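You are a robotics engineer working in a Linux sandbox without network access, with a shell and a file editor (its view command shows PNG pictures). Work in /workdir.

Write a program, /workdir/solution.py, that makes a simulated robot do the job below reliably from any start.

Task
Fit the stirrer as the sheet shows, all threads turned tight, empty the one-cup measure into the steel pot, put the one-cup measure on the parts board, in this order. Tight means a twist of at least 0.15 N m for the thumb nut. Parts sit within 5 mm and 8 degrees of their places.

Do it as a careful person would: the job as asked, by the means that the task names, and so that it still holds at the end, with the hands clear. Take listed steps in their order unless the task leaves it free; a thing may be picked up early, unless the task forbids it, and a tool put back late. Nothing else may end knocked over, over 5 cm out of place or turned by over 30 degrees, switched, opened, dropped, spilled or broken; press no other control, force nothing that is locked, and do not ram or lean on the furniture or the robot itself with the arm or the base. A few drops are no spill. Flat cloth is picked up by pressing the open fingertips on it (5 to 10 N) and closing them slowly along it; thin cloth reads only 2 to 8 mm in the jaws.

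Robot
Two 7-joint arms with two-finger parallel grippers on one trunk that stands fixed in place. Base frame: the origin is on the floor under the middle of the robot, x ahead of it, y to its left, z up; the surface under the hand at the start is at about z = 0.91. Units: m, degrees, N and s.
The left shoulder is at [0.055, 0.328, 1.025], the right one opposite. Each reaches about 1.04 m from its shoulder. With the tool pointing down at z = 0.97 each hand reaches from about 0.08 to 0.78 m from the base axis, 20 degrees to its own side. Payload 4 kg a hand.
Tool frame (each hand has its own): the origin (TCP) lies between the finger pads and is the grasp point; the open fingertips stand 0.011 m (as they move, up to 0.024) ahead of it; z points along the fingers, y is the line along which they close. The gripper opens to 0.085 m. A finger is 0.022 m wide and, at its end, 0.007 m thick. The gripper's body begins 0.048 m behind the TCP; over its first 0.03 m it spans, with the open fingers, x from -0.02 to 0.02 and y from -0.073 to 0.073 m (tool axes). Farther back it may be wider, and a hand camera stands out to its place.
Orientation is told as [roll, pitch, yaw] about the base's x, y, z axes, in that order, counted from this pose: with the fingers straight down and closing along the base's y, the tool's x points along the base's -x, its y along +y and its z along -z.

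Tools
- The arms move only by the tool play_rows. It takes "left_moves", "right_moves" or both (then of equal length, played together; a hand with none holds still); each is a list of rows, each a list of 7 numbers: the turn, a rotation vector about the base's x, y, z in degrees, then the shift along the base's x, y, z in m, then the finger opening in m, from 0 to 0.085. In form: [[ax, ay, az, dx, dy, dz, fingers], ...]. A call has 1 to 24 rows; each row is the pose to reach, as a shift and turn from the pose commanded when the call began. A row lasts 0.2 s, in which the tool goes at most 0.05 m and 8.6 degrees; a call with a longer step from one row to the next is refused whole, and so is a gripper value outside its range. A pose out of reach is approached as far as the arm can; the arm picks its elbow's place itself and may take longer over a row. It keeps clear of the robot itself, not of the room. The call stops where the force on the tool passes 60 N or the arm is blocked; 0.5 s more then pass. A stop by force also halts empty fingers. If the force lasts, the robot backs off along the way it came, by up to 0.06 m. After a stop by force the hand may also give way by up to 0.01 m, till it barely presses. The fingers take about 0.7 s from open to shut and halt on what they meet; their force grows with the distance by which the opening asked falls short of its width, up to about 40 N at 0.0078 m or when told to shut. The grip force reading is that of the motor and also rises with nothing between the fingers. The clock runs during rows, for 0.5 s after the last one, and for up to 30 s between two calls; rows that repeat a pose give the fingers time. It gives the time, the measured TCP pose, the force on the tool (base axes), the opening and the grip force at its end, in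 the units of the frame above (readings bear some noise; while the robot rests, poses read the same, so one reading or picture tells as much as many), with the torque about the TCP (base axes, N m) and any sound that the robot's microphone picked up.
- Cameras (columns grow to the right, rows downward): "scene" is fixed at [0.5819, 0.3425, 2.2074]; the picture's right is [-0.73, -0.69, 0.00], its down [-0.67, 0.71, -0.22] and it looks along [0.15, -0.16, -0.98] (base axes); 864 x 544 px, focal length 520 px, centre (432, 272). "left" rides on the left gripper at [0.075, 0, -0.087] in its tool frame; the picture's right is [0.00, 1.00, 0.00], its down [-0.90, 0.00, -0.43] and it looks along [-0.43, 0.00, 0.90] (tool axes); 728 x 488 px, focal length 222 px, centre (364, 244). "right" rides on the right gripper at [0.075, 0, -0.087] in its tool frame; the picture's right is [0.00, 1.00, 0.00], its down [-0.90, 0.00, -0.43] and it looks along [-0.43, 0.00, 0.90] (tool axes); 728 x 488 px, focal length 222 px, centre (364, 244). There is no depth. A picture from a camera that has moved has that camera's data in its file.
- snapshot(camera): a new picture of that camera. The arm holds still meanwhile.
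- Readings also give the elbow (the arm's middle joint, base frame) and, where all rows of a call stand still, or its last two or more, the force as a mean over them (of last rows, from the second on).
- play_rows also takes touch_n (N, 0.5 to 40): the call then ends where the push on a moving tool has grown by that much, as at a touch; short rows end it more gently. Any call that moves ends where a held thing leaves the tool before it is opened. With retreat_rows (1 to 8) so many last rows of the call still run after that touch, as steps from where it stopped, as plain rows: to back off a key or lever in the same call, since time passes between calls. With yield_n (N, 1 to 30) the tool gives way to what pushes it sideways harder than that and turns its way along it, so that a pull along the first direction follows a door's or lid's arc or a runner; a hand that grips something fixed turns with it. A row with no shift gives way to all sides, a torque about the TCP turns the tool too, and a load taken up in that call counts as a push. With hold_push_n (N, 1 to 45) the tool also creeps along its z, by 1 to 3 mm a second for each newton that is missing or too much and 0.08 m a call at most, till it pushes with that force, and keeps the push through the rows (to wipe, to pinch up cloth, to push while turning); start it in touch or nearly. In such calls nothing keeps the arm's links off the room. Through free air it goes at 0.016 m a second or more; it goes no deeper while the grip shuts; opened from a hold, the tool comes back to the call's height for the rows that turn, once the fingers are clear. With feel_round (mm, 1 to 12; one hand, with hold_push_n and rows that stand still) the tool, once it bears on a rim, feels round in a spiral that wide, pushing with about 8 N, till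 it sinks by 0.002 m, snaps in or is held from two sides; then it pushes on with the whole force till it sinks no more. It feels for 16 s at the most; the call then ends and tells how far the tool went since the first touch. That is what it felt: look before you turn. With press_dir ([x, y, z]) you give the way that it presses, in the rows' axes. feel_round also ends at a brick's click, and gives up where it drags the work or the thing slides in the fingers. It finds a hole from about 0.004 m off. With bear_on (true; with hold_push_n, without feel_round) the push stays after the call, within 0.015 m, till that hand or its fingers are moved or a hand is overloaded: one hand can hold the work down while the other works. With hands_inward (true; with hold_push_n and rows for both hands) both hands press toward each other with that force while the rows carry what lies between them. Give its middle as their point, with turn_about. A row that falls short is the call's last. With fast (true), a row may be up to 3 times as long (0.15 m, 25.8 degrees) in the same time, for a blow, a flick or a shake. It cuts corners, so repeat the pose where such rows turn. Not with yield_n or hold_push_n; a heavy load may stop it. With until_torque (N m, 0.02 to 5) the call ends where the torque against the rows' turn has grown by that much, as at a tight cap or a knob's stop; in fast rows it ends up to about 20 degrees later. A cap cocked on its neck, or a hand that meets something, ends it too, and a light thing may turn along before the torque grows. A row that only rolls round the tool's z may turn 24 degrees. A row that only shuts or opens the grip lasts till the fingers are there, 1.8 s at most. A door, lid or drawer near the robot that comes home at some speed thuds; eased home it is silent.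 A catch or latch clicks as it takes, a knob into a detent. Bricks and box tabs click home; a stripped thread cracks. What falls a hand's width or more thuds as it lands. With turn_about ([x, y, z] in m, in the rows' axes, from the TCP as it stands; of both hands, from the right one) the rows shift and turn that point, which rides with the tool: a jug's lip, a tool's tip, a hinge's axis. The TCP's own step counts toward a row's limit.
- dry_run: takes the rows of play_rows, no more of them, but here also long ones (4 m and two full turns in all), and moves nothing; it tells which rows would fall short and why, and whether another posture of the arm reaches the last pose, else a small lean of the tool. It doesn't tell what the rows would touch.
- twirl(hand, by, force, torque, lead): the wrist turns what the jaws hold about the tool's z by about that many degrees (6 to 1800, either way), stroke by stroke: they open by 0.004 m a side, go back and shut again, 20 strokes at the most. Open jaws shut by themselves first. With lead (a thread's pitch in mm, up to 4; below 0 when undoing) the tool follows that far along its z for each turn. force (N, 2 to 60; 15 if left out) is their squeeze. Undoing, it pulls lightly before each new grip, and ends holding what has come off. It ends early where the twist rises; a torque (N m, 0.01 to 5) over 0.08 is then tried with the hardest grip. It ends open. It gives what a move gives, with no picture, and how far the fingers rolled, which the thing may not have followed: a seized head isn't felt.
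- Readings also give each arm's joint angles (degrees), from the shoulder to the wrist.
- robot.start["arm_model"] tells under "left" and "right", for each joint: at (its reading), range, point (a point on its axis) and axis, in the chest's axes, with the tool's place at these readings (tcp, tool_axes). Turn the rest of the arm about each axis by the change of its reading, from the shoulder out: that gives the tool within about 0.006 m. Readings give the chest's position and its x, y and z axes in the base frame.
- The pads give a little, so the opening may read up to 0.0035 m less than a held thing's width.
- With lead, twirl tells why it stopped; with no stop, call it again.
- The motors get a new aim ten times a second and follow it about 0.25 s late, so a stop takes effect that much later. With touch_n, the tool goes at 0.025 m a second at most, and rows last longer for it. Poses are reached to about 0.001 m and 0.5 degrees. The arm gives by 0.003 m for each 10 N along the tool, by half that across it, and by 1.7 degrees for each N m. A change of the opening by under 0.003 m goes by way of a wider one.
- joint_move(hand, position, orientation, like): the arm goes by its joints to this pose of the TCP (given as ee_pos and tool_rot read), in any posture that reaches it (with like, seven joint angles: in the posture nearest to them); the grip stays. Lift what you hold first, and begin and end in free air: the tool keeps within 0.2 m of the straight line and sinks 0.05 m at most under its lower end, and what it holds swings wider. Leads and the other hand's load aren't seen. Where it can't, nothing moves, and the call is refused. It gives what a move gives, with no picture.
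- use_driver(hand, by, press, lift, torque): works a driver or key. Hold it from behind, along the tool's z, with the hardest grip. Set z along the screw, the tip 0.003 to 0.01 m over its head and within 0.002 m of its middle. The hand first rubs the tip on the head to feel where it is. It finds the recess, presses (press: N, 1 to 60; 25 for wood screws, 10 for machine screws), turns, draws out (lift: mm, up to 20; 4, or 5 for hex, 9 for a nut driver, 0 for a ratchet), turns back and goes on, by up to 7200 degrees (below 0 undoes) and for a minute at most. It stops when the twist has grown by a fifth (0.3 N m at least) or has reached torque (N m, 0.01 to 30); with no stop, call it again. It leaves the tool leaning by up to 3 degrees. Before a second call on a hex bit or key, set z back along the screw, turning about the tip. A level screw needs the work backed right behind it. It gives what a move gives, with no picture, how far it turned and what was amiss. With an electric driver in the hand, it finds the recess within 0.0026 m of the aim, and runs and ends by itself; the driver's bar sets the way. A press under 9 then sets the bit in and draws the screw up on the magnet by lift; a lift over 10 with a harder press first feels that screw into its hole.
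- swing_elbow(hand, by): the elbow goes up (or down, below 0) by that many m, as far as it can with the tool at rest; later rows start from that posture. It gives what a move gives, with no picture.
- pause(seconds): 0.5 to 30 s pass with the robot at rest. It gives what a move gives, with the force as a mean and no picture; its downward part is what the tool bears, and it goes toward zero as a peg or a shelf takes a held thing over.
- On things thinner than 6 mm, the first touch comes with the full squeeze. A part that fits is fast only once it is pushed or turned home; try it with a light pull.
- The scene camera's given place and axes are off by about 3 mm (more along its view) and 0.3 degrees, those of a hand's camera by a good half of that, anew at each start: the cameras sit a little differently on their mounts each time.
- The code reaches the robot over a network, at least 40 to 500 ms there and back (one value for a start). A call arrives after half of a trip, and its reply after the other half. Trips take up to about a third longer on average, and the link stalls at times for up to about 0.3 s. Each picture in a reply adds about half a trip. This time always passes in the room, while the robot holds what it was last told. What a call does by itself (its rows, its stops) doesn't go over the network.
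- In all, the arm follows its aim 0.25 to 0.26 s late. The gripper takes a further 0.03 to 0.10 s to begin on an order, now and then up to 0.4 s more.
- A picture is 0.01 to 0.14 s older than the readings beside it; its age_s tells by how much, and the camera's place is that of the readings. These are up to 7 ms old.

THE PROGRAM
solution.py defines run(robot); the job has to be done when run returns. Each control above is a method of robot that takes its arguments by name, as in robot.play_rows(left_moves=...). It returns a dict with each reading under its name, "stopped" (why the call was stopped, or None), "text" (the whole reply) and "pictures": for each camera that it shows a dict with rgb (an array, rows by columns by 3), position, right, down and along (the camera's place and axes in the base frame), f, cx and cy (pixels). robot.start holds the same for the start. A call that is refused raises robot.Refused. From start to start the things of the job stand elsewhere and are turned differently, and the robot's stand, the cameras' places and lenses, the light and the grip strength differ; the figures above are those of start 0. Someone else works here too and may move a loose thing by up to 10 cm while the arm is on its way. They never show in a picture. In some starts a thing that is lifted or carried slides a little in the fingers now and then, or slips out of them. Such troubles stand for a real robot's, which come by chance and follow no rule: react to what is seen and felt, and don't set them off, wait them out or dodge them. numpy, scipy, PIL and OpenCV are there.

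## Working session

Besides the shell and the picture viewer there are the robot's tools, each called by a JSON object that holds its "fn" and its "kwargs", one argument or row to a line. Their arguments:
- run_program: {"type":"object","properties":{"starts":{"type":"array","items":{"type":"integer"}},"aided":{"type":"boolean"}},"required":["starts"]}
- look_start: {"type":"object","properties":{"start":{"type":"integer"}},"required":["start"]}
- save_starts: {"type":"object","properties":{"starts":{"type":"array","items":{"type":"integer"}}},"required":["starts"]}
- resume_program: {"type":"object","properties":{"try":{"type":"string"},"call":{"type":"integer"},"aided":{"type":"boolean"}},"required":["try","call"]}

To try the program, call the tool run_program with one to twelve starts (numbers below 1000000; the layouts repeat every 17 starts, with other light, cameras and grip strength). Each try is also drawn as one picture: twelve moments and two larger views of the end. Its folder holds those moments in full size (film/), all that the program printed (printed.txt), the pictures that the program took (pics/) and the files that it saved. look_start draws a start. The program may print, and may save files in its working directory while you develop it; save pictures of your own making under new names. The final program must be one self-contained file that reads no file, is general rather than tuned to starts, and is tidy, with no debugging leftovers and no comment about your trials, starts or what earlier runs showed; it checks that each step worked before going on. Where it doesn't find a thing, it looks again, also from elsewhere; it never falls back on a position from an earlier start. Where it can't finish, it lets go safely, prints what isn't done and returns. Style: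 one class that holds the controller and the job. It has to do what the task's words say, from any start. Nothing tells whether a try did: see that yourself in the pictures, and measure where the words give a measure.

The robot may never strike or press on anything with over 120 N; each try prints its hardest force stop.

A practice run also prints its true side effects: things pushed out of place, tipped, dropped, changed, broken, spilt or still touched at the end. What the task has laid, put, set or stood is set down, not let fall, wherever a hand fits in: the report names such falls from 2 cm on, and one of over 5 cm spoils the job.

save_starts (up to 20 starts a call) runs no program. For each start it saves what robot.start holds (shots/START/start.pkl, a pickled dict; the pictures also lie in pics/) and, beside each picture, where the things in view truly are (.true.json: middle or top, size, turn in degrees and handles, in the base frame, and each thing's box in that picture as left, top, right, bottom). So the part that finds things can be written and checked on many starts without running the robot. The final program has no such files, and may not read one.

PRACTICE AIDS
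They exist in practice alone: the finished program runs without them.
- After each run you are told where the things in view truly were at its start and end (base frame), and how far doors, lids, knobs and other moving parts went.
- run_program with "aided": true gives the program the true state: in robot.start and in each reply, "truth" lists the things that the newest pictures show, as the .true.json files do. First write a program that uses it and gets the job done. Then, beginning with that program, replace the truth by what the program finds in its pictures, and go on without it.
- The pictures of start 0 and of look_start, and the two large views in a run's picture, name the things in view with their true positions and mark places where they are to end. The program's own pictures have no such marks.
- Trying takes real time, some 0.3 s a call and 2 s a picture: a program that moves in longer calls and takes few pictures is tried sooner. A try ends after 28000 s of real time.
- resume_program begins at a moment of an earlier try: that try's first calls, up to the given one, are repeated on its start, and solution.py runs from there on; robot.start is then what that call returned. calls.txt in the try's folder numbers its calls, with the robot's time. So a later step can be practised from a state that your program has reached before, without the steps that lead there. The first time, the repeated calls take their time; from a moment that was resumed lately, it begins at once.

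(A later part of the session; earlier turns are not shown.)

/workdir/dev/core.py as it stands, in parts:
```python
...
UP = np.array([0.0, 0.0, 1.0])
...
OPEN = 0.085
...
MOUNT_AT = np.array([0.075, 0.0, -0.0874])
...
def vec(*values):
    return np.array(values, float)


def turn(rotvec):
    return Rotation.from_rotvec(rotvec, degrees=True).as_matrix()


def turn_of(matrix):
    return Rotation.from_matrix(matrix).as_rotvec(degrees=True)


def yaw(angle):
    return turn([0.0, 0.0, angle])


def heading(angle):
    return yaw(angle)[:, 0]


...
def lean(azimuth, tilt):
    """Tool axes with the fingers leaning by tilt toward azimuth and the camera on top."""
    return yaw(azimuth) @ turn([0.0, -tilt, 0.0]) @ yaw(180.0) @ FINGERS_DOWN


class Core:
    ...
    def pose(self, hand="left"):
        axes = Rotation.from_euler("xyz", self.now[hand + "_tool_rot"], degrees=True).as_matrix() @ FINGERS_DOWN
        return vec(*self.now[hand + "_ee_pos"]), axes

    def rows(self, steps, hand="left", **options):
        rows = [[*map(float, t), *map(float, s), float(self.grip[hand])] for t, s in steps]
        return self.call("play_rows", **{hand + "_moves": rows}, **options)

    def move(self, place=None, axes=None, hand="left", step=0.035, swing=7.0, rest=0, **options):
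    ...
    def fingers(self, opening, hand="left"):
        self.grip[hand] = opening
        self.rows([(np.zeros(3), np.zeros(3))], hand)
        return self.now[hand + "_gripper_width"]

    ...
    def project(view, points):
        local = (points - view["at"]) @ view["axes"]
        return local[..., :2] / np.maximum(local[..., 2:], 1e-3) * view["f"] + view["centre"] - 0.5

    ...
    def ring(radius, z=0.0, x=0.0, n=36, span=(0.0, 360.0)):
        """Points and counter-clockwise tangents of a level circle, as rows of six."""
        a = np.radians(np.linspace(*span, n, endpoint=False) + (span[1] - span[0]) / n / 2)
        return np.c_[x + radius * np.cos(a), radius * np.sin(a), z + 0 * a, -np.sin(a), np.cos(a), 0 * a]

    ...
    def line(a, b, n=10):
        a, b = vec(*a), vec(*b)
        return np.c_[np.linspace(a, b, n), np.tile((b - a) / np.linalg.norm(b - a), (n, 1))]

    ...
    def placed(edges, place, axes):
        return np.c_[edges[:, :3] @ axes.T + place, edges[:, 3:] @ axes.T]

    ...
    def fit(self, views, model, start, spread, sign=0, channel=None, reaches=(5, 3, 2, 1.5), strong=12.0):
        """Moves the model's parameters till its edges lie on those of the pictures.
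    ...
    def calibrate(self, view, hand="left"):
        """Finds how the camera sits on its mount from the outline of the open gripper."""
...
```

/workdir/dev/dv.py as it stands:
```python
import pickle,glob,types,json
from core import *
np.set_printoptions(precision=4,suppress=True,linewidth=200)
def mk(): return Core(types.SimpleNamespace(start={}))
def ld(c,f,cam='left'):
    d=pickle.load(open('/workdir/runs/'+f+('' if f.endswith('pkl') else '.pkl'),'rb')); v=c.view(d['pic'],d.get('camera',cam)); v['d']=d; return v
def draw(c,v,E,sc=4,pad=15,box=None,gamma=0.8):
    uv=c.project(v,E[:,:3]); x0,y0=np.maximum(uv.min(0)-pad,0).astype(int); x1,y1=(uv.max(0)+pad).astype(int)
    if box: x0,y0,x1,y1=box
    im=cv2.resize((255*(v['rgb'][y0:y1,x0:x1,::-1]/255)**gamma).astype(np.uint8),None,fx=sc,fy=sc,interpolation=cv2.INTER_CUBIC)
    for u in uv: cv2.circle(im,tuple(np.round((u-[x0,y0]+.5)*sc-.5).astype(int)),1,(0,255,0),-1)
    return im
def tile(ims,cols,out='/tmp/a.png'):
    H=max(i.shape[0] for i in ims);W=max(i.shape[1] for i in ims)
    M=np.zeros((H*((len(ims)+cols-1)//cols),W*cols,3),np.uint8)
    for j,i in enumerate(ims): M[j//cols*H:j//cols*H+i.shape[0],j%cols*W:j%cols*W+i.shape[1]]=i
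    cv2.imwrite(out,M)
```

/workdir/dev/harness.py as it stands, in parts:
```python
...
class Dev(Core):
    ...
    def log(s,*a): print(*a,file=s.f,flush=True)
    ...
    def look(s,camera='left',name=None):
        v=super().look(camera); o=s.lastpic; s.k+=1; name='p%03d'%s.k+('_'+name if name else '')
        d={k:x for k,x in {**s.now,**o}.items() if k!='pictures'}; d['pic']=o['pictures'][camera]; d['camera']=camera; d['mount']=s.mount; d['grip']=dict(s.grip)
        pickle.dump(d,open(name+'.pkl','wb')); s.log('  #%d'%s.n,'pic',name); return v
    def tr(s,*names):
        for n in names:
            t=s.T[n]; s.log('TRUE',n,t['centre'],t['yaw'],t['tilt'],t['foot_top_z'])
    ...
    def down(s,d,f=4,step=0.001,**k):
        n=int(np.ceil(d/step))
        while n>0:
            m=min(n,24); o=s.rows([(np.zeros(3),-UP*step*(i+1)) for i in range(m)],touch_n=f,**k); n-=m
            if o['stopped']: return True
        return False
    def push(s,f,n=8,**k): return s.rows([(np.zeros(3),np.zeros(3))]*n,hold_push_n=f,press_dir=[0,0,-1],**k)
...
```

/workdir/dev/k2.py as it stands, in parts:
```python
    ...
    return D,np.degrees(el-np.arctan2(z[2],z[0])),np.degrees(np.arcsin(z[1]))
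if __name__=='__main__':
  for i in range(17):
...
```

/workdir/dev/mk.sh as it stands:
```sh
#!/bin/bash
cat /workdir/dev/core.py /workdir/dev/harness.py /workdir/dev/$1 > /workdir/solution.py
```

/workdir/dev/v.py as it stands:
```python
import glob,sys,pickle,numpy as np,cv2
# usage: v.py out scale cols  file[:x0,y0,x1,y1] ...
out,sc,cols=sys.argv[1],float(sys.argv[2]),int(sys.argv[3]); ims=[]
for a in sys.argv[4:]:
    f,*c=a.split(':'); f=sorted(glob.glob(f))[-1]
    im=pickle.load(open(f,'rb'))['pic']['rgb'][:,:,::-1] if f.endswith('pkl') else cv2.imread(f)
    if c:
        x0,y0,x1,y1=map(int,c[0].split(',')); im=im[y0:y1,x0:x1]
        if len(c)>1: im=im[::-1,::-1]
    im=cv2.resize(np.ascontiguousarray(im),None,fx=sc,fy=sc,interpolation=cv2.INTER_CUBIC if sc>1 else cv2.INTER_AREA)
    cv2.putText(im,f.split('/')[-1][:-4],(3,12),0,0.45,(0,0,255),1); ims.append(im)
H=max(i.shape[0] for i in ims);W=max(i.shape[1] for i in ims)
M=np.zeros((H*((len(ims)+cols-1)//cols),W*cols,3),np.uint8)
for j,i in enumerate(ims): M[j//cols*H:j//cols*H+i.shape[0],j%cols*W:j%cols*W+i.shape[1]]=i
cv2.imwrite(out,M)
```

View /tmp/a.png

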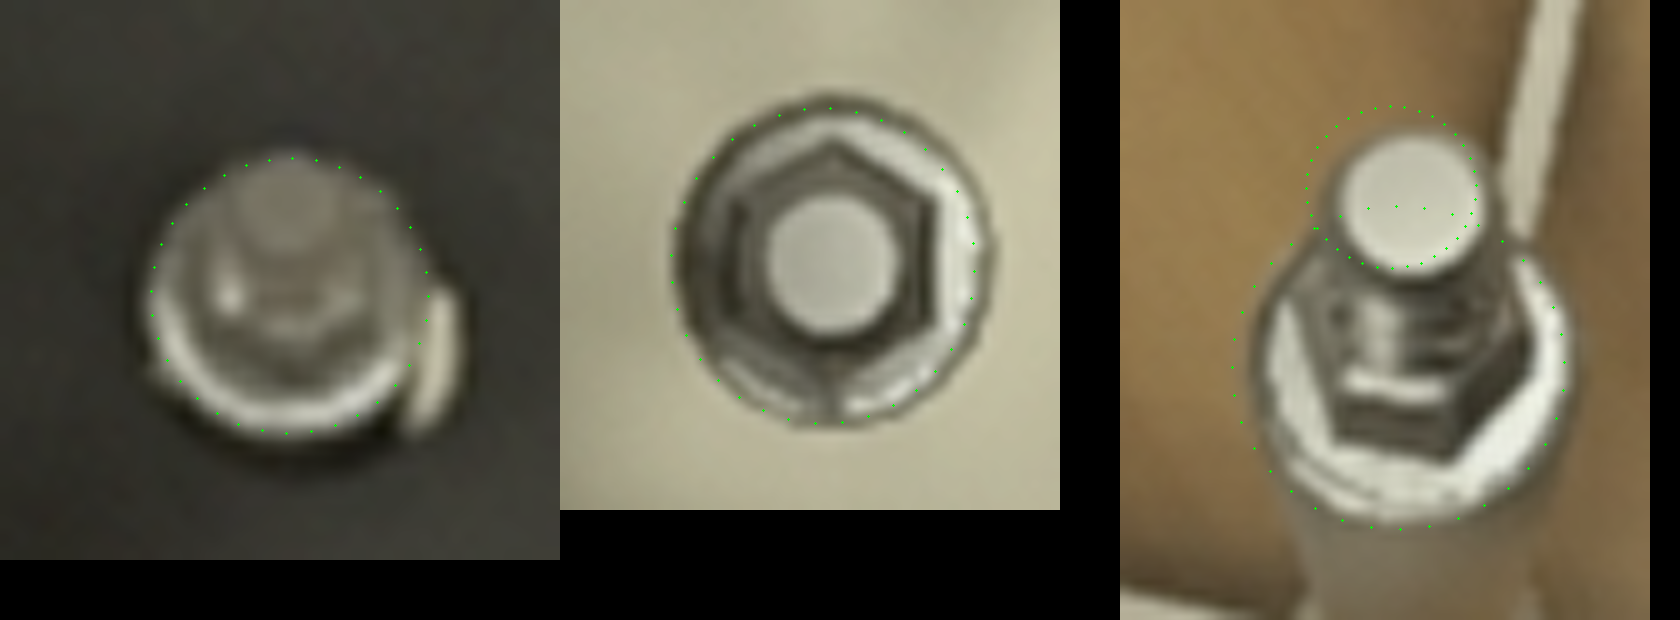

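```bash
cd /workdir/dev; cat >> harness.py <<'E'
    def hexagon(c,af,z,n=3):
        r=af/2; e=r*np.tan(np.pi/6)*0.6
        return np.concatenate([c.placed(c.line([r,-e,z],[r,e,z],n),np.zeros(3),yaw(60*k)) for k in range(6)])
    def crank_edges(c):
        return np.r_[c.line([-.006,-.0116,0],[.028,-.0102,0],14),c.line([.028,.0102,0],[-.006,.0116,0],14),c.hexagon(.0089,0),c.ring(.0113,.033,.046,24)]
    def goto(s,place,axes,within=0.0003,hand='left'):
        s.move(place,axes,hand,rest=1)
        for i in range(5):
            v=Core.look(s,hand); e=place-v['tcp']; r=turn_of(axes@v['tool'].T)
            s.log('   err',e*1e3,r)
            if np.linalg.norm(e[:2])<within and abs(e[2])<0.001: break
            s.rows([(r*.6,e*.7)]*2,hand)
        return v
E
cat > e8.py <<'E'
def run(robot):
    s=Dev(robot); pot=vec(.77,.15,0)
    s.calibrate(s.look(name='cal'))
    R=lean(26,40); s.move(pot+1.075*UP,R); v=s.look(name='shaft')
    x,sh=s.fit([v],lambda x,_:s.placed(s.ring(x[2],1.057),vec(x[0],x[1],0),np.eye(3)),[.769,.149,.0065],[.003,.003,.0003],0,s.grey,strong=20); s.log('shaft',x,sh); stud=vec(x[0],x[1],0)
    s.move(pot+1.16*UP,R); R=lean(0,40); c=vec(.458,-.146,0)
    s.move(c+1.15*UP,R); s.move(c+1.0*UP-.02*heading(-40),R); s.look(name='cr0')
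    E=s.crank_edges()
    for i in range(2):
        c=s.c('crank arm',0); y=s.T['crank arm']['yaw']; R=lean(y+90,40)
        s.move(c+.96*UP,R); v=s.look(name='cr0')
    h=c-.023*heading(y)
    x,sh=s.fit([v],lambda x,_:s.placed(E,vec(x[0],x[1],.924),yaw(x[2])),[h[0],h[1],y],[.003,.003,4],strong=30); s.log('crank',x,sh)
    h=vec(x[0],x[1],0); y=x[2]; R=lean(y+90,40); g=h+.0225*heading(y)
    s.grip['left']=0.078; s.goto(g+.942*UP,R); s.look(name='cr1'); s.down(0.012,3); s.move(s.pose()[0]+.002*UP); s.fingers(0.0); v=s.look(name='cr2'); s.tr('crank arm')
    P=v['tool'].T@(h+.924*UP-v['tcp']); A=v['tool'].T@yaw(y)
    def inhand(v,P,A):
        x,sh=s.fit([v],lambda x,_:s.placed(E,v['tcp']+v['tool']@(P+x[:3]),v['tool']@A@turn(x[3:])),np.zeros(6),[.001]*3+[2]*3,strong=30); s.log('inhand',x[:3]*1e3,x[3:],sh)
        return P+x[:3],A@turn(x[3:])
    P,A=inhand(v,P,A)
    s.move(s.pose()[0]+.03*UP); P,A=inhand(s.look(name='cr3'),P,A)
    s.move(s.pose()[0]+.18*UP); R=yaw(-63)@A.T; s.move(stud+1.13*UP-R@P,R); P,A=inhand(s.look(name='cr4'),P,A); R=yaw(-63)@A.T
    v=s.goto(stud+1.091*UP-R@P,R); s.look(name='cr5'); P,A=inhand(v,P,A); s.tr('crank arm','stirring paddle')
    v=s.goto(stud+1.078*UP-R@P,R); s.look(name='cr6'); s.tr('crank arm','stirring paddle')
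    s.down(0.02,3); v=s.look(name='cr7'); s.log('hole',v['tcp']+v['tool']@P); inhand(v,P,A); s.tr('crank arm','stirring paddle')
    s.push(8); v=s.look(name='cr8'); s.log('hole',v['tcp']+v['tool']@P); inhand(v,P,A); s.tr('crank arm','stirring paddle')
    s.push(10,2,feel_round=2); v=s.look(name='cr9'); s.log('hole',v['tcp']+v['tool']@P); inhand(v,P,A); s.tr('crank arm','stirring paddle')
    s.fingers(OPEN); s.look(name='cr10'); s.tr('crank arm','stirring paddle')
E
./mk.sh e8.py
```

```text
(no output)
```

{"fn": "resume_program", "kwargs": {
  "try": "007_start0",
  "call": 49,
  "aided": true
}}

```text
start 0: the program ran to its end; ended at 190 s after 60 calls; force stops 0; side effects: none; picture: runs/009_start0/film.png
truly, at the start (base frame, m): stirring paddle middle [0.516, -0.01, 0.992], turned -48.0 degrees; stirrer bridge middle [0.576, -0.21, 0.934], turned -93.0 degrees; crank arm middle [0.458, -0.146, 0.94], turned -85.0 degrees; milk thermometer middle [0.474, -0.3, 0.98], turned -93.0 degrees; thumb nut middle [0.471, -0.228, 0.926], turned -93.0 degrees; one-cup measure middle [0.479, 0.244, 0.936], turned 26.0 degrees; steel pot middle [0.811, 0.066, 1.0], turned -64.0 degrees; parts board top [0.51, -0.135, 0.918], turned -93.0 degrees; parts board middle [0.51, -0.135, 0.939], turned -93.0 degrees; kitchen scale tare button middle [0.674, 0.38, 0.929], slid to -0.0 (shut 0.0, open 0.002); cooker oven dial middle [0.39, 0.63, 0.833], turned to 0.0 degrees (shut 0.0, open 260.0); glass measuring jug middle [0.757, -0.323, 0.968], turned -78.0 degrees; top left drawer unit drawer middle [0.622, 0.222, 0.779], slid to 0.0 (shut 0.0, open 0.475); kitchen scale middle [0.76, 0.435, 0.919], turned -90.0 degrees
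truly, at the end (base frame, m): stirring paddle middle [0.772, 0.152, 1.007], turned -62.0 degrees; stirrer bridge middle [0.771, 0.152, 1.046], turned 24.0 degrees; crank arm middle [0.785, 0.128, 1.08], turned -62.0 degrees; milk thermometer middle [0.474, -0.3, 0.98], turned -93.0 degrees; thumb nut middle [0.471, -0.228, 0.926], turned -93.0 degrees; one-cup measure middle [0.479, 0.244, 0.936], turned 26.0 degrees; steel pot middle [0.811, 0.066, 1.0], turned -64.0 degrees; parts board top [0.51, -0.135, 0.918], turned -93.0 degrees; black pot trivet middle [0.77, 0.15, 0.919], turned -90.0 degrees; open sugar bag middle [0.955, 0.02, 0.979], turned -82.0 degrees; short wooden spoon middle [0.76, 0.312, 0.918], turned 0.0 degrees; short whisk middle [0.87, -0.072, 0.937], turned 2.0 degrees; dial middle [0.945, 0.35, 0.958], turned to 0.0 degrees (shut 0.0, open 355.0); kitchen scale tare button middle [0.674, 0.38, 0.929], slid to -0.0 (shut 0.0, open 0.002); kitchen timer middle [0.945, 0.35, 0.927], turned -90.0 degrees; purple dye cap middle [1.102, 0.107, 0.979], turned -80.0 degrees
truly, parts that move: kitchen scale tare button slides from 0 (shut) to 2 (open) mm: -0 at the start, -0 to -0 on the way, -0 at the end; cooker oven dial turns from 0 (shut) to 260 (open) degrees: 0 at the start, 0 to 0 on the way, 0 at the end; top left drawer unit drawer slides from 0 (shut) to 475 (open) mm: 0 at the start, 0 to 0 on the way, 0 at the end; dial turns from 0 (shut) to 355 (open) degrees: 0 at the start, 0 to 0 on the way, 0 at the end; left base cupboard door turns from 0 (shut) to 108 (open) degrees: 0 at the start, 0 to 0 on the way, 0 at the end
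```

```bash
cd /workdir; sed 's/ q \[.*\]//' runs/009_start0/log.txt | cut -c1-330 | grep -v "pic " ; python3 dev/v.py /tmp/a.png 2 3 runs/009_start0/p*_{cr1,cr2,cr4,cr6,cr7,cr10}.pkl:220,200,510,400
```

```text
  #2 play l t 98.0 [0.7709, 0.1488, 1.0721] [-0.1, 40.4, -153.9] F [0.2, -0.1, -0.3] T [0.03, 0.01, 0.01] w 0.085 0.1
shaft [0.7693 0.1522 0.0071] 0.9166666666666666
  #4 play l t 100.7 [0.7727, 0.1516, 1.1614] [0.2, 39.8, -154.3] F [0.9, 0.3, 0.7] T [-0.03, 0.04, -0.02] w 0.085 0.1
  #5 play l t 104.7 [0.4557, -0.1453, 1.1492] [0.1, 40.0, -179.5] F [-0.5, 0.4, -0.2] T [0.01, 0.02, 0.02] w 0.085 0.0
  #6 play l t 107.1 [0.4408, -0.1347, 1.0001] [-0.1, 40.0, 179.5] F [-0.4, 0.6, 0.2] T [-0.02, 0.01, -0.01] w 0.085 0.0
  #8 play l t 109.8 [0.5057, -0.1674, 0.9597] [0.1, 39.7, -159.6] F [1.3, -0.3, 0.4] T [0.01, -0.01, -0.01] w 0.085 0.1
  #10 play l t 111.7 [0.5014, -0.1676, 0.9601] [-0.1, 40.2, -160.3] F [-0.2, 0.1, -0.2] T [0.0, -0.01, -0.01] w 0.085 0.1
crank [  0.4938  -0.1467 -70.2789] 0.8571428571428571
  #12 play l t 113.8 [0.4994, -0.1677, 0.9425] [-0.1, 40.2, -160.4] F [1.3, 0.1, 0.1] T [-0.01, 0.01, 0.03] w 0.0779 0.0
   err [ 2.009   0.1241 -1.0371] [-0.0632  0.0596 -0.0835]
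  #14 play l t 115.8 [0.5011, -0.1679, 0.9418] [-0.1, 40.1, -160.3] F [-0.6, 0.1, 0.2] T [0.02, -0.01, 0.03] w 0.0779 0.0
   err [0.7265 0.3046 0.1628] [-0.0729  0.0509 -0.0842]
  #16 play l t 117.9 [0.5015, -0.1671, 0.9418] [-0.1, 40.1, -160.3] F [0.3, -0.4, -0.5] T [-0.01, 0.03, 0.02] w 0.0779 0.0
   err [-0.162  -0.4278  0.0625] [-0.0393  0.0452 -0.083 ]
  #18 play l t 120.0 [0.5016, -0.1688, 0.942] [-0.1, 40.1, -160.3] F [0.0, 0.0, -0.6] T [0.0, -0.03, 0.0] w 0.0779 0.1
   err [0.1354 1.1174 0.0627] [-0.0665  0.0465 -0.0828]
  #20 play l t 122.1 [0.5016, -0.1671, 0.9421] [0.2, 39.7, -160.2] F [0.3, -0.6, 0.0] T [-0.03, -0.01, -0.07] w 0.0779 0.1
   err [-0.0645 -0.4258  0.1494] [ 0.3097 -0.3021 -0.0852]
  #22 play l t 124.2 [0.5016, -0.1672, 0.9428] [-0.1, 40.1, -160.3] F [-0.2, -0.2, 0.5] T [0.0, -0.02, -0.03] w 0.0779 0.2
  #24 play l t 128.0 [0.5026, -0.1676, 0.9354] [0.0, 40.1, -160.3] F [-0.1, 0.8, 1.6] T [-0.01, 0.0, -0.01] w 0.0779 0.1 stopped in row 11 TOUCH
  #25 play l t 129.2 [0.5023, -0.1672, 0.9375] [-0.1, 40.1, -160.3] F [-1.1, 0.9, -0.3] T [0.02, 0.05, -0.02] w 0.0779 0.1
  #26 play l t 131.3 [0.5025, -0.167, 0.9385] [-0.1, 40.3, -160.3] F [0.8, 0.0, 3.2] T [-0.01, -0.05, -0.05] w 0.0664 39.5
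TRUE crank arm [0.502, -0.167, 0.942] -71.0 4 [0.918, 0.967]
inhand [ 1.0068 -0.2927 -0.0966] [-1.4989 -0.0417 -0.1884] 0.7571428571428571
  #28 play l t 133.2 [0.5034, -0.1666, 0.9655] [-0.3, 40.1, -160.4] F [0.1, 0.0, -1.4] T [0.03, 0.0, -0.01] w 0.0664 39.6
inhand [ 0.1048 -0.047   0.0051] [ 0.5136 -2.9681 -0.4496] 0.8857142857142857
  #30 play l t 136.4 [0.5028, -0.1688, 1.1449] [-0.2, 40.0, -160.4] F [0.3, 0.7, -0.2] T [0.02, 0.04, 0.02] w 0.0664 39.5
  #31 play l t 140.5 [0.7788, 0.133, 1.1445] [-3.7, 41.1, -154.8] F [-0.4, -0.3, -0.3] T [0.04, -0.01, -0.03] w 0.0664 39.5
inhand [-0.4599  1.4423  0.7187] [ 0.5892 -3.297   0.2412] 0.7285714285714285
  #33 play l t 142.8 [0.7781, 0.1311, 1.1037] [-8.7, 40.6, -158.4] F [0.5, 0.2, -0.2] T [0.03, 0.01, 0.0] w 0.0664 39.6
   err [ 1.7281  1.6271 -0.8083] [-0.3403  0.0786  0.0449]
  #35 play l t 144.9 [0.7804, 0.1332, 1.1032] [-8.5, 40.1, -158.3] F [0.2, -0.4, -0.2] T [0.02, 0.01, -0.03] w 0.0664 38.9
   err [-0.6855 -0.7313 -0.6844] [-0.018  -0.3166  0.0618]
  #37 play l t 147.0 [0.78, 0.1329, 1.1028] [-7.9, 40.4, -157.8] F [0.0, -0.9, -0.7] T [0.02, -0.04, -0.02] w 0.0664 39.0
   err [ 0.2247 -0.2169 -0.1793] [0.3397 0.0282 0.069 ]
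  #39 play l t 149.1 [0.7801, 0.1325, 1.1018] [-8.4, 40.5, -158.1] F [-0.2, -0.3, -0.4] T [0.0, 0.0, -0.01] w 0.0664 39.2
   err [-0.071  -0.1337  0.8418] [-0.0714  0.0304  0.0226]
inhand [ 0.7268 -1.3442 -0.9791] [0.3099 1.8996 0.3165] 0.7857142857142857
TRUE crank arm [0.78, 0.132, 1.106] -63.0 2 [1.082, 1.129]
TRUE stirring paddle [0.77, 0.153, 1.007] -64.0 0 [0.933, 1.081]
  #42 play l t 151.9 [0.7819, 0.1311, 1.0888] [-8.4, 40.5, -158.1] F [-0.9, 0.6, -0.4] T [0.03, -0.01, 0.0] w 0.0664 39.1
   err [-0.9318  0.3135 -0.0183] [-0.0845  0.0262  0.0241]
  #44 play l t 153.9 [0.7805, 0.1323, 1.0893] [-8.4, 40.5, -158.1] F [0.0, -0.6, -1.6] T [0.01, 0.01, 0.02] w 0.0664 38.9
   err [-0.4296 -0.7795 -0.5177] [-0.0815  0.0261  0.0134]
  #46 play l t 156.1 [0.7806, 0.1322, 1.089] [-8.4, 40.5, -158.1] F [-0.2, 0.4, 0.0] T [-0.02, 0.01, 0.01] w 0.0664 39.3
   err [-0.4188 -0.6773 -0.418 ] [-0.0803  0.0206  0.0153]
  #48 play l t 158.1 [0.779, 0.131, 1.088] [-8.4, 40.5, -158.1] F [-0.8, 1.0, -0.5] T [0.01, 0.01, 0.02] w 0.0664 38.9
   err [1.2546 0.4392 0.7849] [-0.0727  0.035   0.0033]
  #50 play l t 160.4 [0.7809, 0.1315, 1.0886] [-8.2, 40.3, -157.8] F [0.0, -0.5, -0.4] T [-0.03, 0.0, 0.0] w 0.0664 38.7
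   err [-0.1852  0.0246  0.4042] [ 0.1095 -0.1251 -0.2034]
TRUE crank arm [0.781, 0.131, 1.092] -63.0 2 [1.068, 1.115]
TRUE stirring paddle [0.77, 0.153, 1.007] -64.0 0 [0.933, 1.081]
  #53 play l t 165.0 [0.7821, 0.1314, 1.0802] [-8.3, 40.2, -157.9] F [0.4, 0.1, 0.9] T [0.01, -0.02, 0.0] w 0.0664 39.4 stopped in row 11 TOUCH
hole [0.771  0.1519 1.0699]
inhand [ 0.1727 -0.0217 -0.2252] [-0.0557 -0.0037  0.0157] 0.8428571428571429
TRUE crank arm [0.782, 0.131, 1.084] -63.0 2 [1.061, 1.107]
TRUE stirring paddle [0.771, 0.152, 1.007] -63.0 0 [0.933, 1.081]
  #55 play l t 168.3 [0.7825, 0.1314, 1.0801] [-8.2, 40.6, -157.7] F [-0.1, -1.0, 7.2] T [0.1, 0.11, 0.06] w 0.0664 39.4
hole [0.7711 0.1521 1.0694]
inhand [ 0.2269 -0.0242 -0.3002] [-0.0727 -0.0422  0.0049] 0.8428571428571429
TRUE crank arm [0.783, 0.131, 1.084] -63.0 2 [1.061, 1.107]
TRUE stirring paddle [0.771, 0.152, 1.007] -63.0 0 [0.933, 1.081]
  #57 play l t 186.2 [0.7832, 0.1313, 1.0801] [-8.5, 40.4, -158.7] F [-5.4, 1.6, 6.9] T [0.13, 0.12, 0.11] w 0.0664 39.4
hole [0.772  0.1517 1.0696]
inhand [ 0.3195 -0.0311 -0.403 ] [-0.2283 -0.0493 -0.0002] 0.8428571428571429
TRUE crank arm [0.784, 0.131, 1.084] -63.0 2 [1.06, 1.107]
TRUE stirring paddle [0.772, 0.152, 1.007] -62.0 0 [0.933, 1.081]
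  #59 play l t 188.7 [0.7832, 0.1312, 1.08] [-8.7, 40.4, -158.8] F [0.2, 1.2, 0.3] T [-0.04, -0.02, -0.01] w 0.0849 0.1
TRUE crank arm [0.785, 0.128, 1.08] -62.0 15 [1.049, 1.11]
TRUE stirring paddle [0.772, 0.152, 1.007] -62.0 0 [0.933, 1.081]
```

View /tmp/a.png

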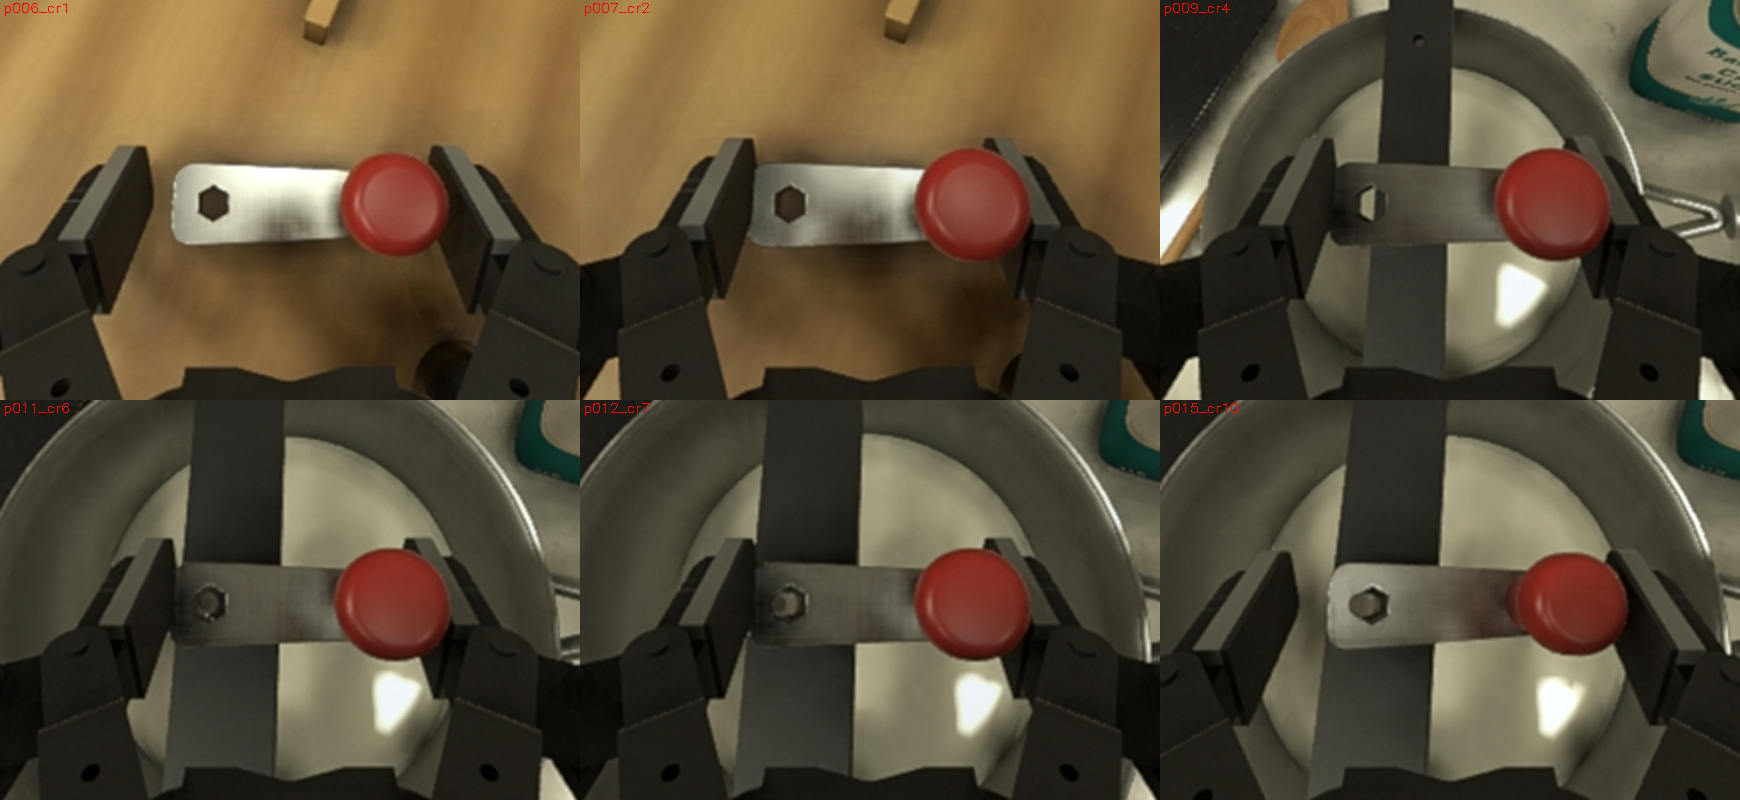

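```bash
cd /workdir/dev; tail -3 ../runs/009_start0/calls.txt; cat > e9.py <<'E'
def run(robot):
    s=Dev(robot); pot=vec(.771,.152,0)
    s.move(pot+1.17*UP,lean(26,40)); s.calibrate(s.look(name='cal'))
    s.move(pot+1.15*UP-.03*heading(20),lean(20,70)); s.move(pot+1.10*UP-.03*heading(20),lean(20,70)); s.look(name='o1')
    s.move(pot+1.15*UP-.04*heading(20),lean(20,70)); s.fingers(0.02)
    R=lean(10,72)@turn([0,0,-90]); s.move(pot+1.15*UP-.04*heading(10),R); s.move(pot+1.105*UP-.04*heading(10),R); s.look(name='o2')
    s.move(pot+1.10*UP-.03*heading(10)+.04*heading(-80)*np.sign(R[:,0]@heading(100)),R); s.look(name='o3')
E
./mk.sh e9.py; python3 -c "
from dv import *
R=lean(10,72)@turn([0,0,-90]); print(R@MOUNT_AT)"
```

```text
107 186.7 s snapshot
108 188.7 s play_rows
109 189.2 s snapshot
[-0.0949  0.0594  0.027 ]
```

```bash
cd /workdir/dev; sed -i '$d' e9.py; ./mk.sh e9.py
```

```text
(no output)
```

{"fn": "resume_program", "kwargs": {
  "try": "009_start0",
  "call": 49,
  "aided": true
}}

```text
start 0: the program ran to its end; ended at 112 s after 10 calls; force stops 0; side effects: none; picture: runs/010_start0/film.png
truly, at the start (base frame, m): stirring paddle middle [0.516, -0.01, 0.992], turned -48.0 degrees; stirrer bridge middle [0.576, -0.21, 0.934], turned -93.0 degrees; crank arm middle [0.458, -0.146, 0.94], turned -85.0 degrees; milk thermometer middle [0.474, -0.3, 0.98], turned -93.0 degrees; thumb nut middle [0.471, -0.228, 0.926], turned -93.0 degrees; one-cup measure middle [0.479, 0.244, 0.936], turned 26.0 degrees; steel pot middle [0.811, 0.066, 1.0], turned -64.0 degrees; parts board top [0.51, -0.135, 0.918], turned -93.0 degrees; parts board middle [0.51, -0.135, 0.939], turned -93.0 degrees; kitchen scale tare button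 middle [0.674, 0.38, 0.929], slid to -0.0 (shut 0.0, open 0.002); cooker oven dial middle [0.39, 0.63, 0.833], turned to 0.0 degrees (shut 0.0, open 260.0); glass measuring jug middle [0.757, -0.323, 0.968], turned -78.0 degrees; top left drawer unit drawer middle [0.622, 0.222, 0.779], slid to 0.0 (shut 0.0, open 0.475); kitchen scale middle [0.76, 0.435, 0.919], turned -90.0 degrees
truly, at the end (base frame, m): stirring paddle middle [0.77, 0.153, 1.007], turned -64.0 degrees; stirrer bridge middle [0.77, 0.153, 1.046], turned 26.0 degrees; crank arm middle [0.458, -0.146, 0.94], turned -85.0 degrees; milk thermometer middle [0.474, -0.3, 0.98], turned -93.0 degrees; thumb nut middle [0.471, -0.228, 0.926], turned -93.0 degrees; one-cup measure middle [0.479, 0.244, 0.936], turned 26.0 degrees; steel pot middle [0.811, 0.066, 1.0], turned -64.0 degrees; parts board top [0.51, -0.135, 0.918], turned -93.0 degrees; black pot trivet middle [0.77, 0.15, 0.919], turned -90.0 degrees; short wooden spoon middle [0.76, 0.312, 0.918], turned 0.0 degrees; open sugar bag middle [0.955, 0.02, 0.979], turned -82.0 degrees; kitchen scale tare button middle [0.674, 0.38, 0.929], slid to -0.0 (shut 0.0, open 0.002); short whisk middle [0.87, -0.072, 0.937], turned 2.0 degrees; dial middle [0.945, 0.35, 0.958], turned to 0.0 degrees (shut 0.0, open 355.0); kitchen scale middle [0.76, 0.435, 0.919], turned -90.0 degrees; kitchen timer middle [0.945, 0.35, 0.927], turned -90.0 degrees
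truly, parts that move: kitchen scale tare button slides from 0 (shut) to 2 (open) mm: -0 at the start, -0 to -0 on the way, -0 at the end; cooker oven dial turns from 0 (shut) to 260 (open) degrees: 0 at the start, 0 to 0 on the way, 0 at the end; top left drawer unit drawer slides from 0 (shut) to 475 (open) mm: 0 at the start, 0 to 0 on the way, 0 at the end; dial turns from 0 (shut) to 355 (open) degrees: 0 at the start, 0 to 0 on the way, 0 at the end
```

{"fn": "resume_program", "kwargs": {
  "try": "009_start0",
  "call": 109,
  "aided": true
}}

```text
start 0: the program ran to its end; ended at 203 s after 10 calls; force stops 0; side effects: none; picture: runs/011_start0/film.png
truly, at the start (base frame, m): stirring paddle middle [0.516, -0.01, 0.992], turned -48.0 degrees; stirrer bridge middle [0.576, -0.21, 0.934], turned -93.0 degrees; crank arm middle [0.458, -0.146, 0.94], turned -85.0 degrees; milk thermometer middle [0.474, -0.3, 0.98], turned -93.0 degrees; thumb nut middle [0.471, -0.228, 0.926], turned -93.0 degrees; one-cup measure middle [0.479, 0.244, 0.936], turned 26.0 degrees; steel pot middle [0.811, 0.066, 1.0], turned -64.0 degrees; parts board top [0.51, -0.135, 0.918], turned -93.0 degrees; parts board middle [0.51, -0.135, 0.939], turned -93.0 degrees; kitchen scale tare button middle [0.674, 0.38, 0.929], slid to -0.0 (shut 0.0, open 0.002); cooker oven dial middle [0.39, 0.63, 0.833], turned to 0.0 degrees (shut 0.0, open 260.0); glass measuring jug middle [0.757, -0.323, 0.968], turned -78.0 degrees; top left drawer unit drawer middle [0.622, 0.222, 0.779], slid to 0.0 (shut 0.0, open 0.475); kitchen scale middle [0.76, 0.435, 0.919], turned -90.0 degrees
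truly, at the end (base frame, m): stirring paddle middle [0.772, 0.151, 1.007], turned -63.0 degrees; stirrer bridge middle [0.771, 0.151, 1.046], turned 22.0 degrees; crank arm middle [0.785, 0.127, 1.08], turned -63.0 degrees; milk thermometer middle [0.474, -0.3, 0.98], turned -93.0 degrees; thumb nut middle [0.471, -0.228, 0.926], turned -93.0 degrees; one-cup measure middle [0.479, 0.244, 0.936], turned 26.0 degrees; steel pot middle [0.811, 0.066, 1.0], turned -64.0 degrees; parts board top [0.51, -0.135, 0.918], turned -93.0 degrees; black pot trivet middle [0.77, 0.15, 0.919], turned -90.0 degrees; short wooden spoon middle [0.76, 0.312, 0.918], turned 0.0 degrees; open sugar bag middle [0.955, 0.02, 0.979], turned -82.0 degrees; kitchen scale tare button middle [0.674, 0.38, 0.929], slid to -0.0 (shut 0.0, open 0.002); short whisk middle [0.87, -0.072, 0.937], turned 2.0 degrees; dial middle [0.945, 0.35, 0.958], turned to 0.0 degrees (shut 0.0, open 355.0); kitchen scale middle [0.76, 0.435, 0.919], turned -90.0 degrees; kitchen timer middle [0.945, 0.35, 0.927], turned -90.0 degrees
truly, parts that move: kitchen scale tare button slides from 0 (shut) to 2 (open) mm: -0 at the start, -0 to -0 on the way, -0 at the end; cooker oven dial turns from 0 (shut) to 260 (open) degrees: 0 at the start, 0 to 0 on the way, 0 at the end; top left drawer unit drawer slides from 0 (shut) to 475 (open) mm: 0 at the start, 0 to 0 on the way, 0 at the end; dial turns from 0 (shut) to 355 (open) degrees: 0 at the start, 0 to 0 on the way, 0 at the end; left base cupboard door turns from 0 (shut) to 108 (open) degrees: 0 at the start, 0 to 0 on the way, 0 at the end
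```

```bash
cd /workdir/dev; cat > f2.py <<'E'
from dv import *
def vplane(c,v,p,W=.07,z0=1.04,z1=1.09,res=.0001,n=None):
    d=p-v['at']; d[2]=0; d/=np.linalg.norm(d); r=np.cross(d,UP) if n is None else n
    X,Z=np.meshgrid(np.arange(-W/2,W/2,res),np.arange(z1,z0,-res))
    uv=c.project(v,p*[1,1,0]+X[...,None]*r+Z[...,None]*UP).astype(np.float32)
    im=(255*np.clip(cv2.remap(v['rgb'][...,::-1].copy(),uv,None,cv2.INTER_CUBIC)/255,0,1)**.7).astype(np.uint8)
    for z in np.arange(z0,z1,.005):
        j=min(int(round((z1-z)/res)),len(im)-1); im[j,::8]=(0,255,255); cv2.putText(im,'%.3f'%z,(2,j-2),0,.4,(0,255,255))
    im[::8,im.shape[1]//2]=(0,255,255)
    return im
if __name__=='__main__':
  ims=[]
  for r,p in(('010',vec(.7697,.1527,0)),('011',vec(.772,.151,0))):
    c=mk(); print(c.calibrate(ld(mk(),r+'_start0/p001_cal')))
    for n in('p002_o1','p003_o2'):
        v=ld(c,r+'_start0/'+n); print(v['at']); ims.append(vplane(c,v,p,.08))
  tile(ims,2)
E
python3 f2.py
```

```text
(array([ 0.0004, -0.0002, -0.0025, -0.0239,  0.0041,  0.0589]), np.float64(0.9555555555555556))
[0.6876 0.1217 1.2014]
[0.6321 0.2065 1.132 ]
(array([ 0.0003, -0.0002, -0.0025, -0.0214,  0.0393,  0.0499]), np.float64(0.9333333333333333))
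[0.6873 0.1235 1.2011]
[0.634  0.2057 1.1311]
```

View /tmp/a.png

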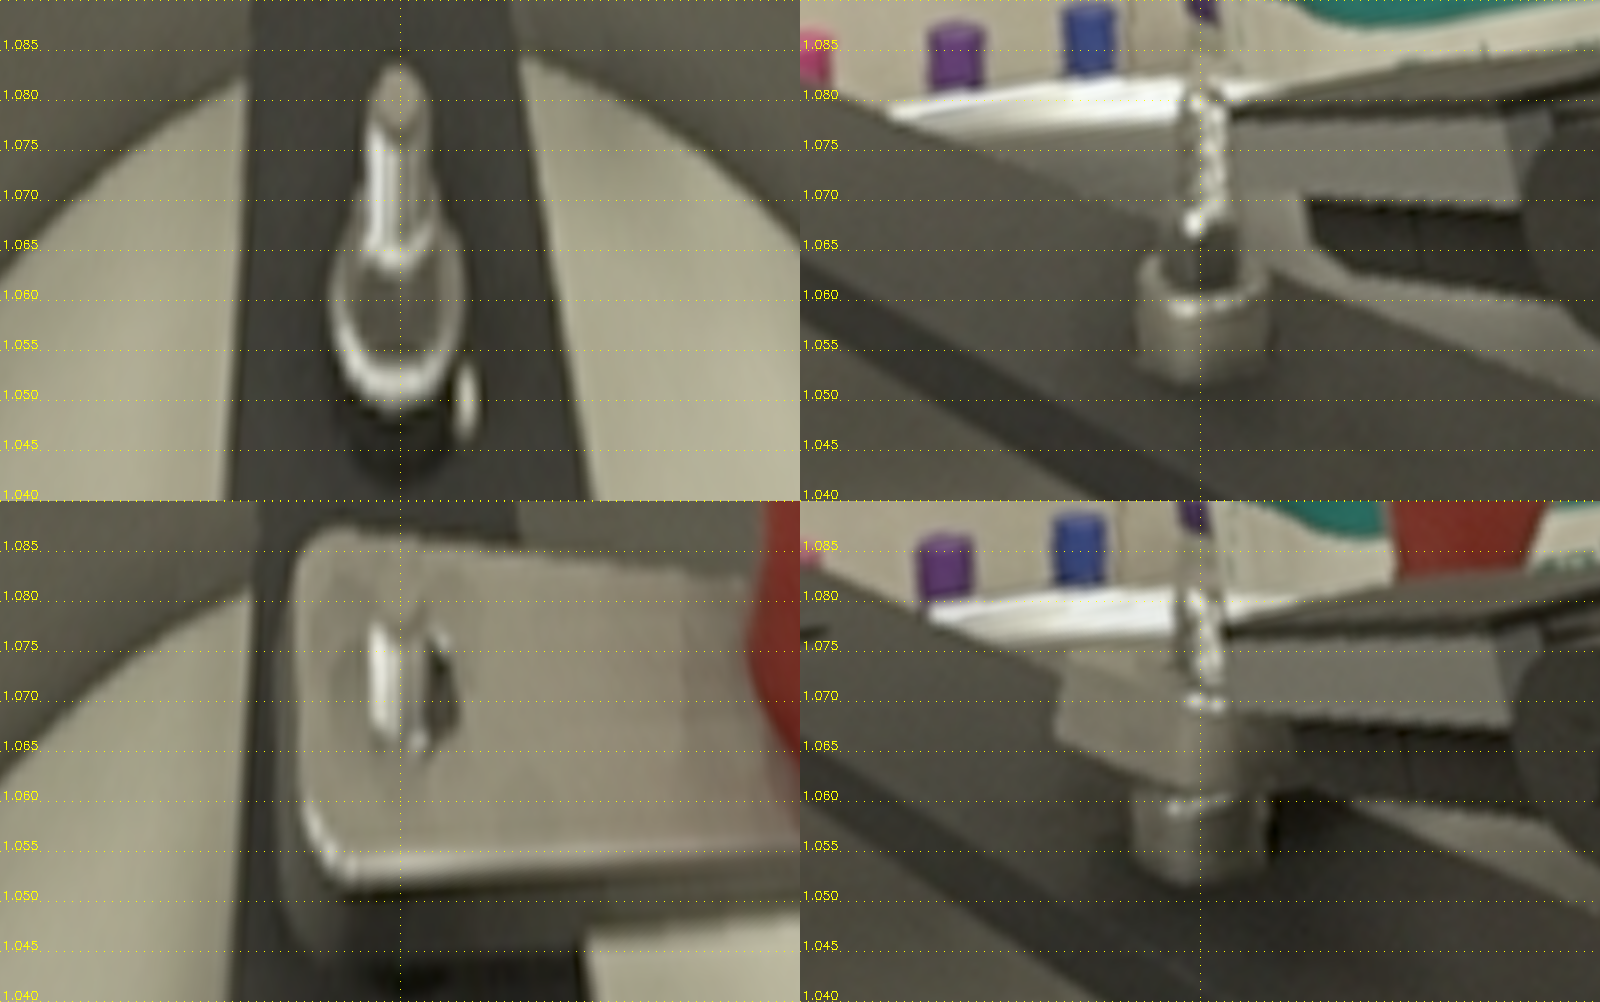

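```bash
cd /workdir/dev; cat > e10.py <<'E'
def run(robot):
    s=Dev(robot); pot=vec(.77,.15,0)
    s.calibrate(s.look(name='cal'))
    R=lean(26,40); s.move(pot+1.075*UP,R); v=s.look(name='shaft')
    x,sh=s.fit([v],lambda x,_:s.placed(s.ring(x[2],1.061),vec(x[0],x[1],0),np.eye(3)),[.769,.149,.0065],[.003,.003,.0003],0,s.grey,strong=20); s.log('shaft',x,sh); stud=vec(x[0],x[1],0)
    s.move(pot+1.16*UP,R); R=lean(0,40); c=vec(.458,-.146,0)
    s.move(c+1.15*UP,R); s.move(c+1.0*UP-.02*heading(-40),R); s.look(name='cr0')
    E=s.crank_edges()
    c=s.c('crank arm',0); y=s.T['crank arm']['yaw']; R=lean(y+90,40)
    s.move(c+.97*UP+.01*heading(y),R); v=s.look(name='cr0')
    h=c-.023*heading(y)
    x,sh=s.fit([v],lambda x,_:s.placed(E,vec(x[0],x[1],.924),yaw(x[2])),[h[0],h[1],y],[.003,.003,4],strong=30); s.log('crank',x,sh)
    h=vec(x[0],x[1],0); y=x[2]; R=lean(y+90,40); g=h+.0455*heading(y)-.005*heading(y+90)
    s.grip['left']=0.045; s.goto(g+.962*UP,R,.0006); s.look(name='cr1'); s.fingers(0.0); v=s.look(name='cr2'); s.tr('crank arm')
    P=v['tool'].T@(h+.924*UP-v['tcp']); A=v['tool'].T@yaw(y)
    s.move(s.pose()[0]+.2*UP); R=yaw(-63)@A.T; s.move(stud+1.13*UP-R@P,R); s.look(name='cr4')
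    v=s.goto(stud+1.091*UP-R@P,R,.0006); s.look(name='cr5'); s.tr('crank arm','stirring paddle')
    s.down(0.03,3); v=s.look(name='cr7'); s.log('hole',v['tcp']+v['tool']@P); s.tr('crank arm','stirring paddle')
    s.push(12); v=s.look(name='cr8'); s.log('hole',v['tcp']+v['tool']@P); s.tr('crank arm','stirring paddle')
    s.fingers(0.045); s.look(name='cr10'); s.tr('crank arm','stirring paddle')
    s.move(s.pose()[0]+.035*UP); s.grip['left']=OPEN
    R=lean(0,40); s.move(stud+1.125*UP,R); s.look(name='stud');  s.move(stud+1.085*UP+.012*heading(116),lean(26,40)); s.look(name='stud'); s.tr('crank arm','stirring paddle')
    s.move(stud+1.16*UP,R)
    R=lean(-50,40); c=vec(.471,-.228,0)
    s.move(c+1.15*UP,R); s.move(c+.98*UP,R); v=s.look(name='n0'); c=s.c('thumb nut',0)
    x,sh=s.fit([v],lambda x,_:s.placed(s.ring(x[2],.934),vec(x[0],x[1],0),np.eye(3)),[c[0],c[1],.0127],[.003,.003,.0003],0,s.grey,strong=20); s.log('nut',x,sh); c=vec(x[0],x[1],0)
    s.grip['left']=0.045; s.goto(c+.9455*UP-.006*heading(-50),R,.0006); s.look(name='n1'); s.fingers(0.0); v=s.look(name='n2'); s.tr('thumb nut')
    s.move(s.pose()[0]+.2*UP,R); R=lean(10,40); k=stud-.006*heading(10); s.move(k+1.15*UP,R); s.goto(k+1.116*UP,R); s.look(name='n3'); s.tr('thumb nut','crank arm','stirring paddle')
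E
./mk.sh e10.py
```

```text
(no output)
```

{"fn": "resume_program", "kwargs": {
  "try": "009_start0",
  "call": 49,
  "aided": true
}}

```text
start 0: the program ran to its end; ended at 194 s after 67 calls; force stops 0; side effects: stir nut is still touched; picture: runs/012_start0/film.png
truly, at the start (base frame, m): stirring paddle middle [0.516, -0.01, 0.992], turned -48.0 degrees; stirrer bridge middle [0.576, -0.21, 0.934], turned -93.0 degrees; crank arm middle [0.458, -0.146, 0.94], turned -85.0 degrees; milk thermometer middle [0.474, -0.3, 0.98], turned -93.0 degrees; thumb nut middle [0.471, -0.228, 0.926], turned -93.0 degrees; one-cup measure middle [0.479, 0.244, 0.936], turned 26.0 degrees; steel pot middle [0.811, 0.066, 1.0], turned -64.0 degrees; parts board top [0.51, -0.135, 0.918], turned -93.0 degrees; parts board middle [0.51, -0.135, 0.939], turned -93.0 degrees; kitchen scale tare button middle [0.674, 0.38, 0.929], slid to -0.0 (shut 0.0, open 0.002); cooker oven dial middle [0.39, 0.63, 0.833], turned to 0.0 degrees (shut 0.0, open 260.0); glass measuring jug middle [0.757, -0.323, 0.968], turned -78.0 degrees; top left drawer unit drawer middle [0.622, 0.222, 0.779], slid to 0.0 (shut 0.0, open 0.475); kitchen scale middle [0.76, 0.435, 0.919], turned -90.0 degrees
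truly, at the end (base frame, m): stirring paddle middle [0.773, 0.15, 1.007], turned -58.0 degrees; stirrer bridge middle [0.772, 0.15, 1.046], turned 24.0 degrees; crank arm middle [0.788, 0.126, 1.08], turned -59.0 degrees; milk thermometer middle [0.474, -0.3, 0.98], turned -93.0 degrees; thumb nut middle [0.77, 0.152, 1.096], turned -33.0 degrees; one-cup measure middle [0.479, 0.244, 0.936], turned 26.0 degrees; steel pot middle [0.811, 0.066, 1.0], turned -64.0 degrees; parts board top [0.51, -0.135, 0.918], turned -93.0 degrees; black pot trivet middle [0.77, 0.15, 0.919], turned -90.0 degrees; short wooden spoon middle [0.76, 0.312, 0.918], turned 0.0 degrees; open sugar bag middle [0.955, 0.02, 0.979], turned -82.0 degrees; short whisk middle [0.87, -0.072, 0.937], turned 2.0 degrees; kitchen scale tare button middle [0.674, 0.38, 0.929], slid to -0.0 (shut 0.0, open 0.002); dial middle [0.945, 0.35, 0.958], turned to 0.0 degrees (shut 0.0, open 355.0); kitchen timer middle [0.945, 0.35, 0.927], turned -90.0 degrees; kitchen scale middle [0.76, 0.435, 0.919], turned -90.0 degrees
truly, parts that move: kitchen scale tare button slides from 0 (shut) to 2 (open) mm: -0 at the start, -0 to -0 on the way, -0 at the end; cooker oven dial turns from 0 (shut) to 260 (open) degrees: 0 at the start, 0 to 0 on the way, 0 at the end; top left drawer unit drawer slides from 0 (shut) to 475 (open) mm: 0 at the start, 0 to 0 on the way, 0 at the end; dial turns from 0 (shut) to 355 (open) degrees: 0 at the start, 0 to 0 on the way, 0 at the end; left base cupboard door turns from 0 (shut) to 108 (open) degrees: 0 at the start, 0 to 0 on the way, 0 at the end
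```

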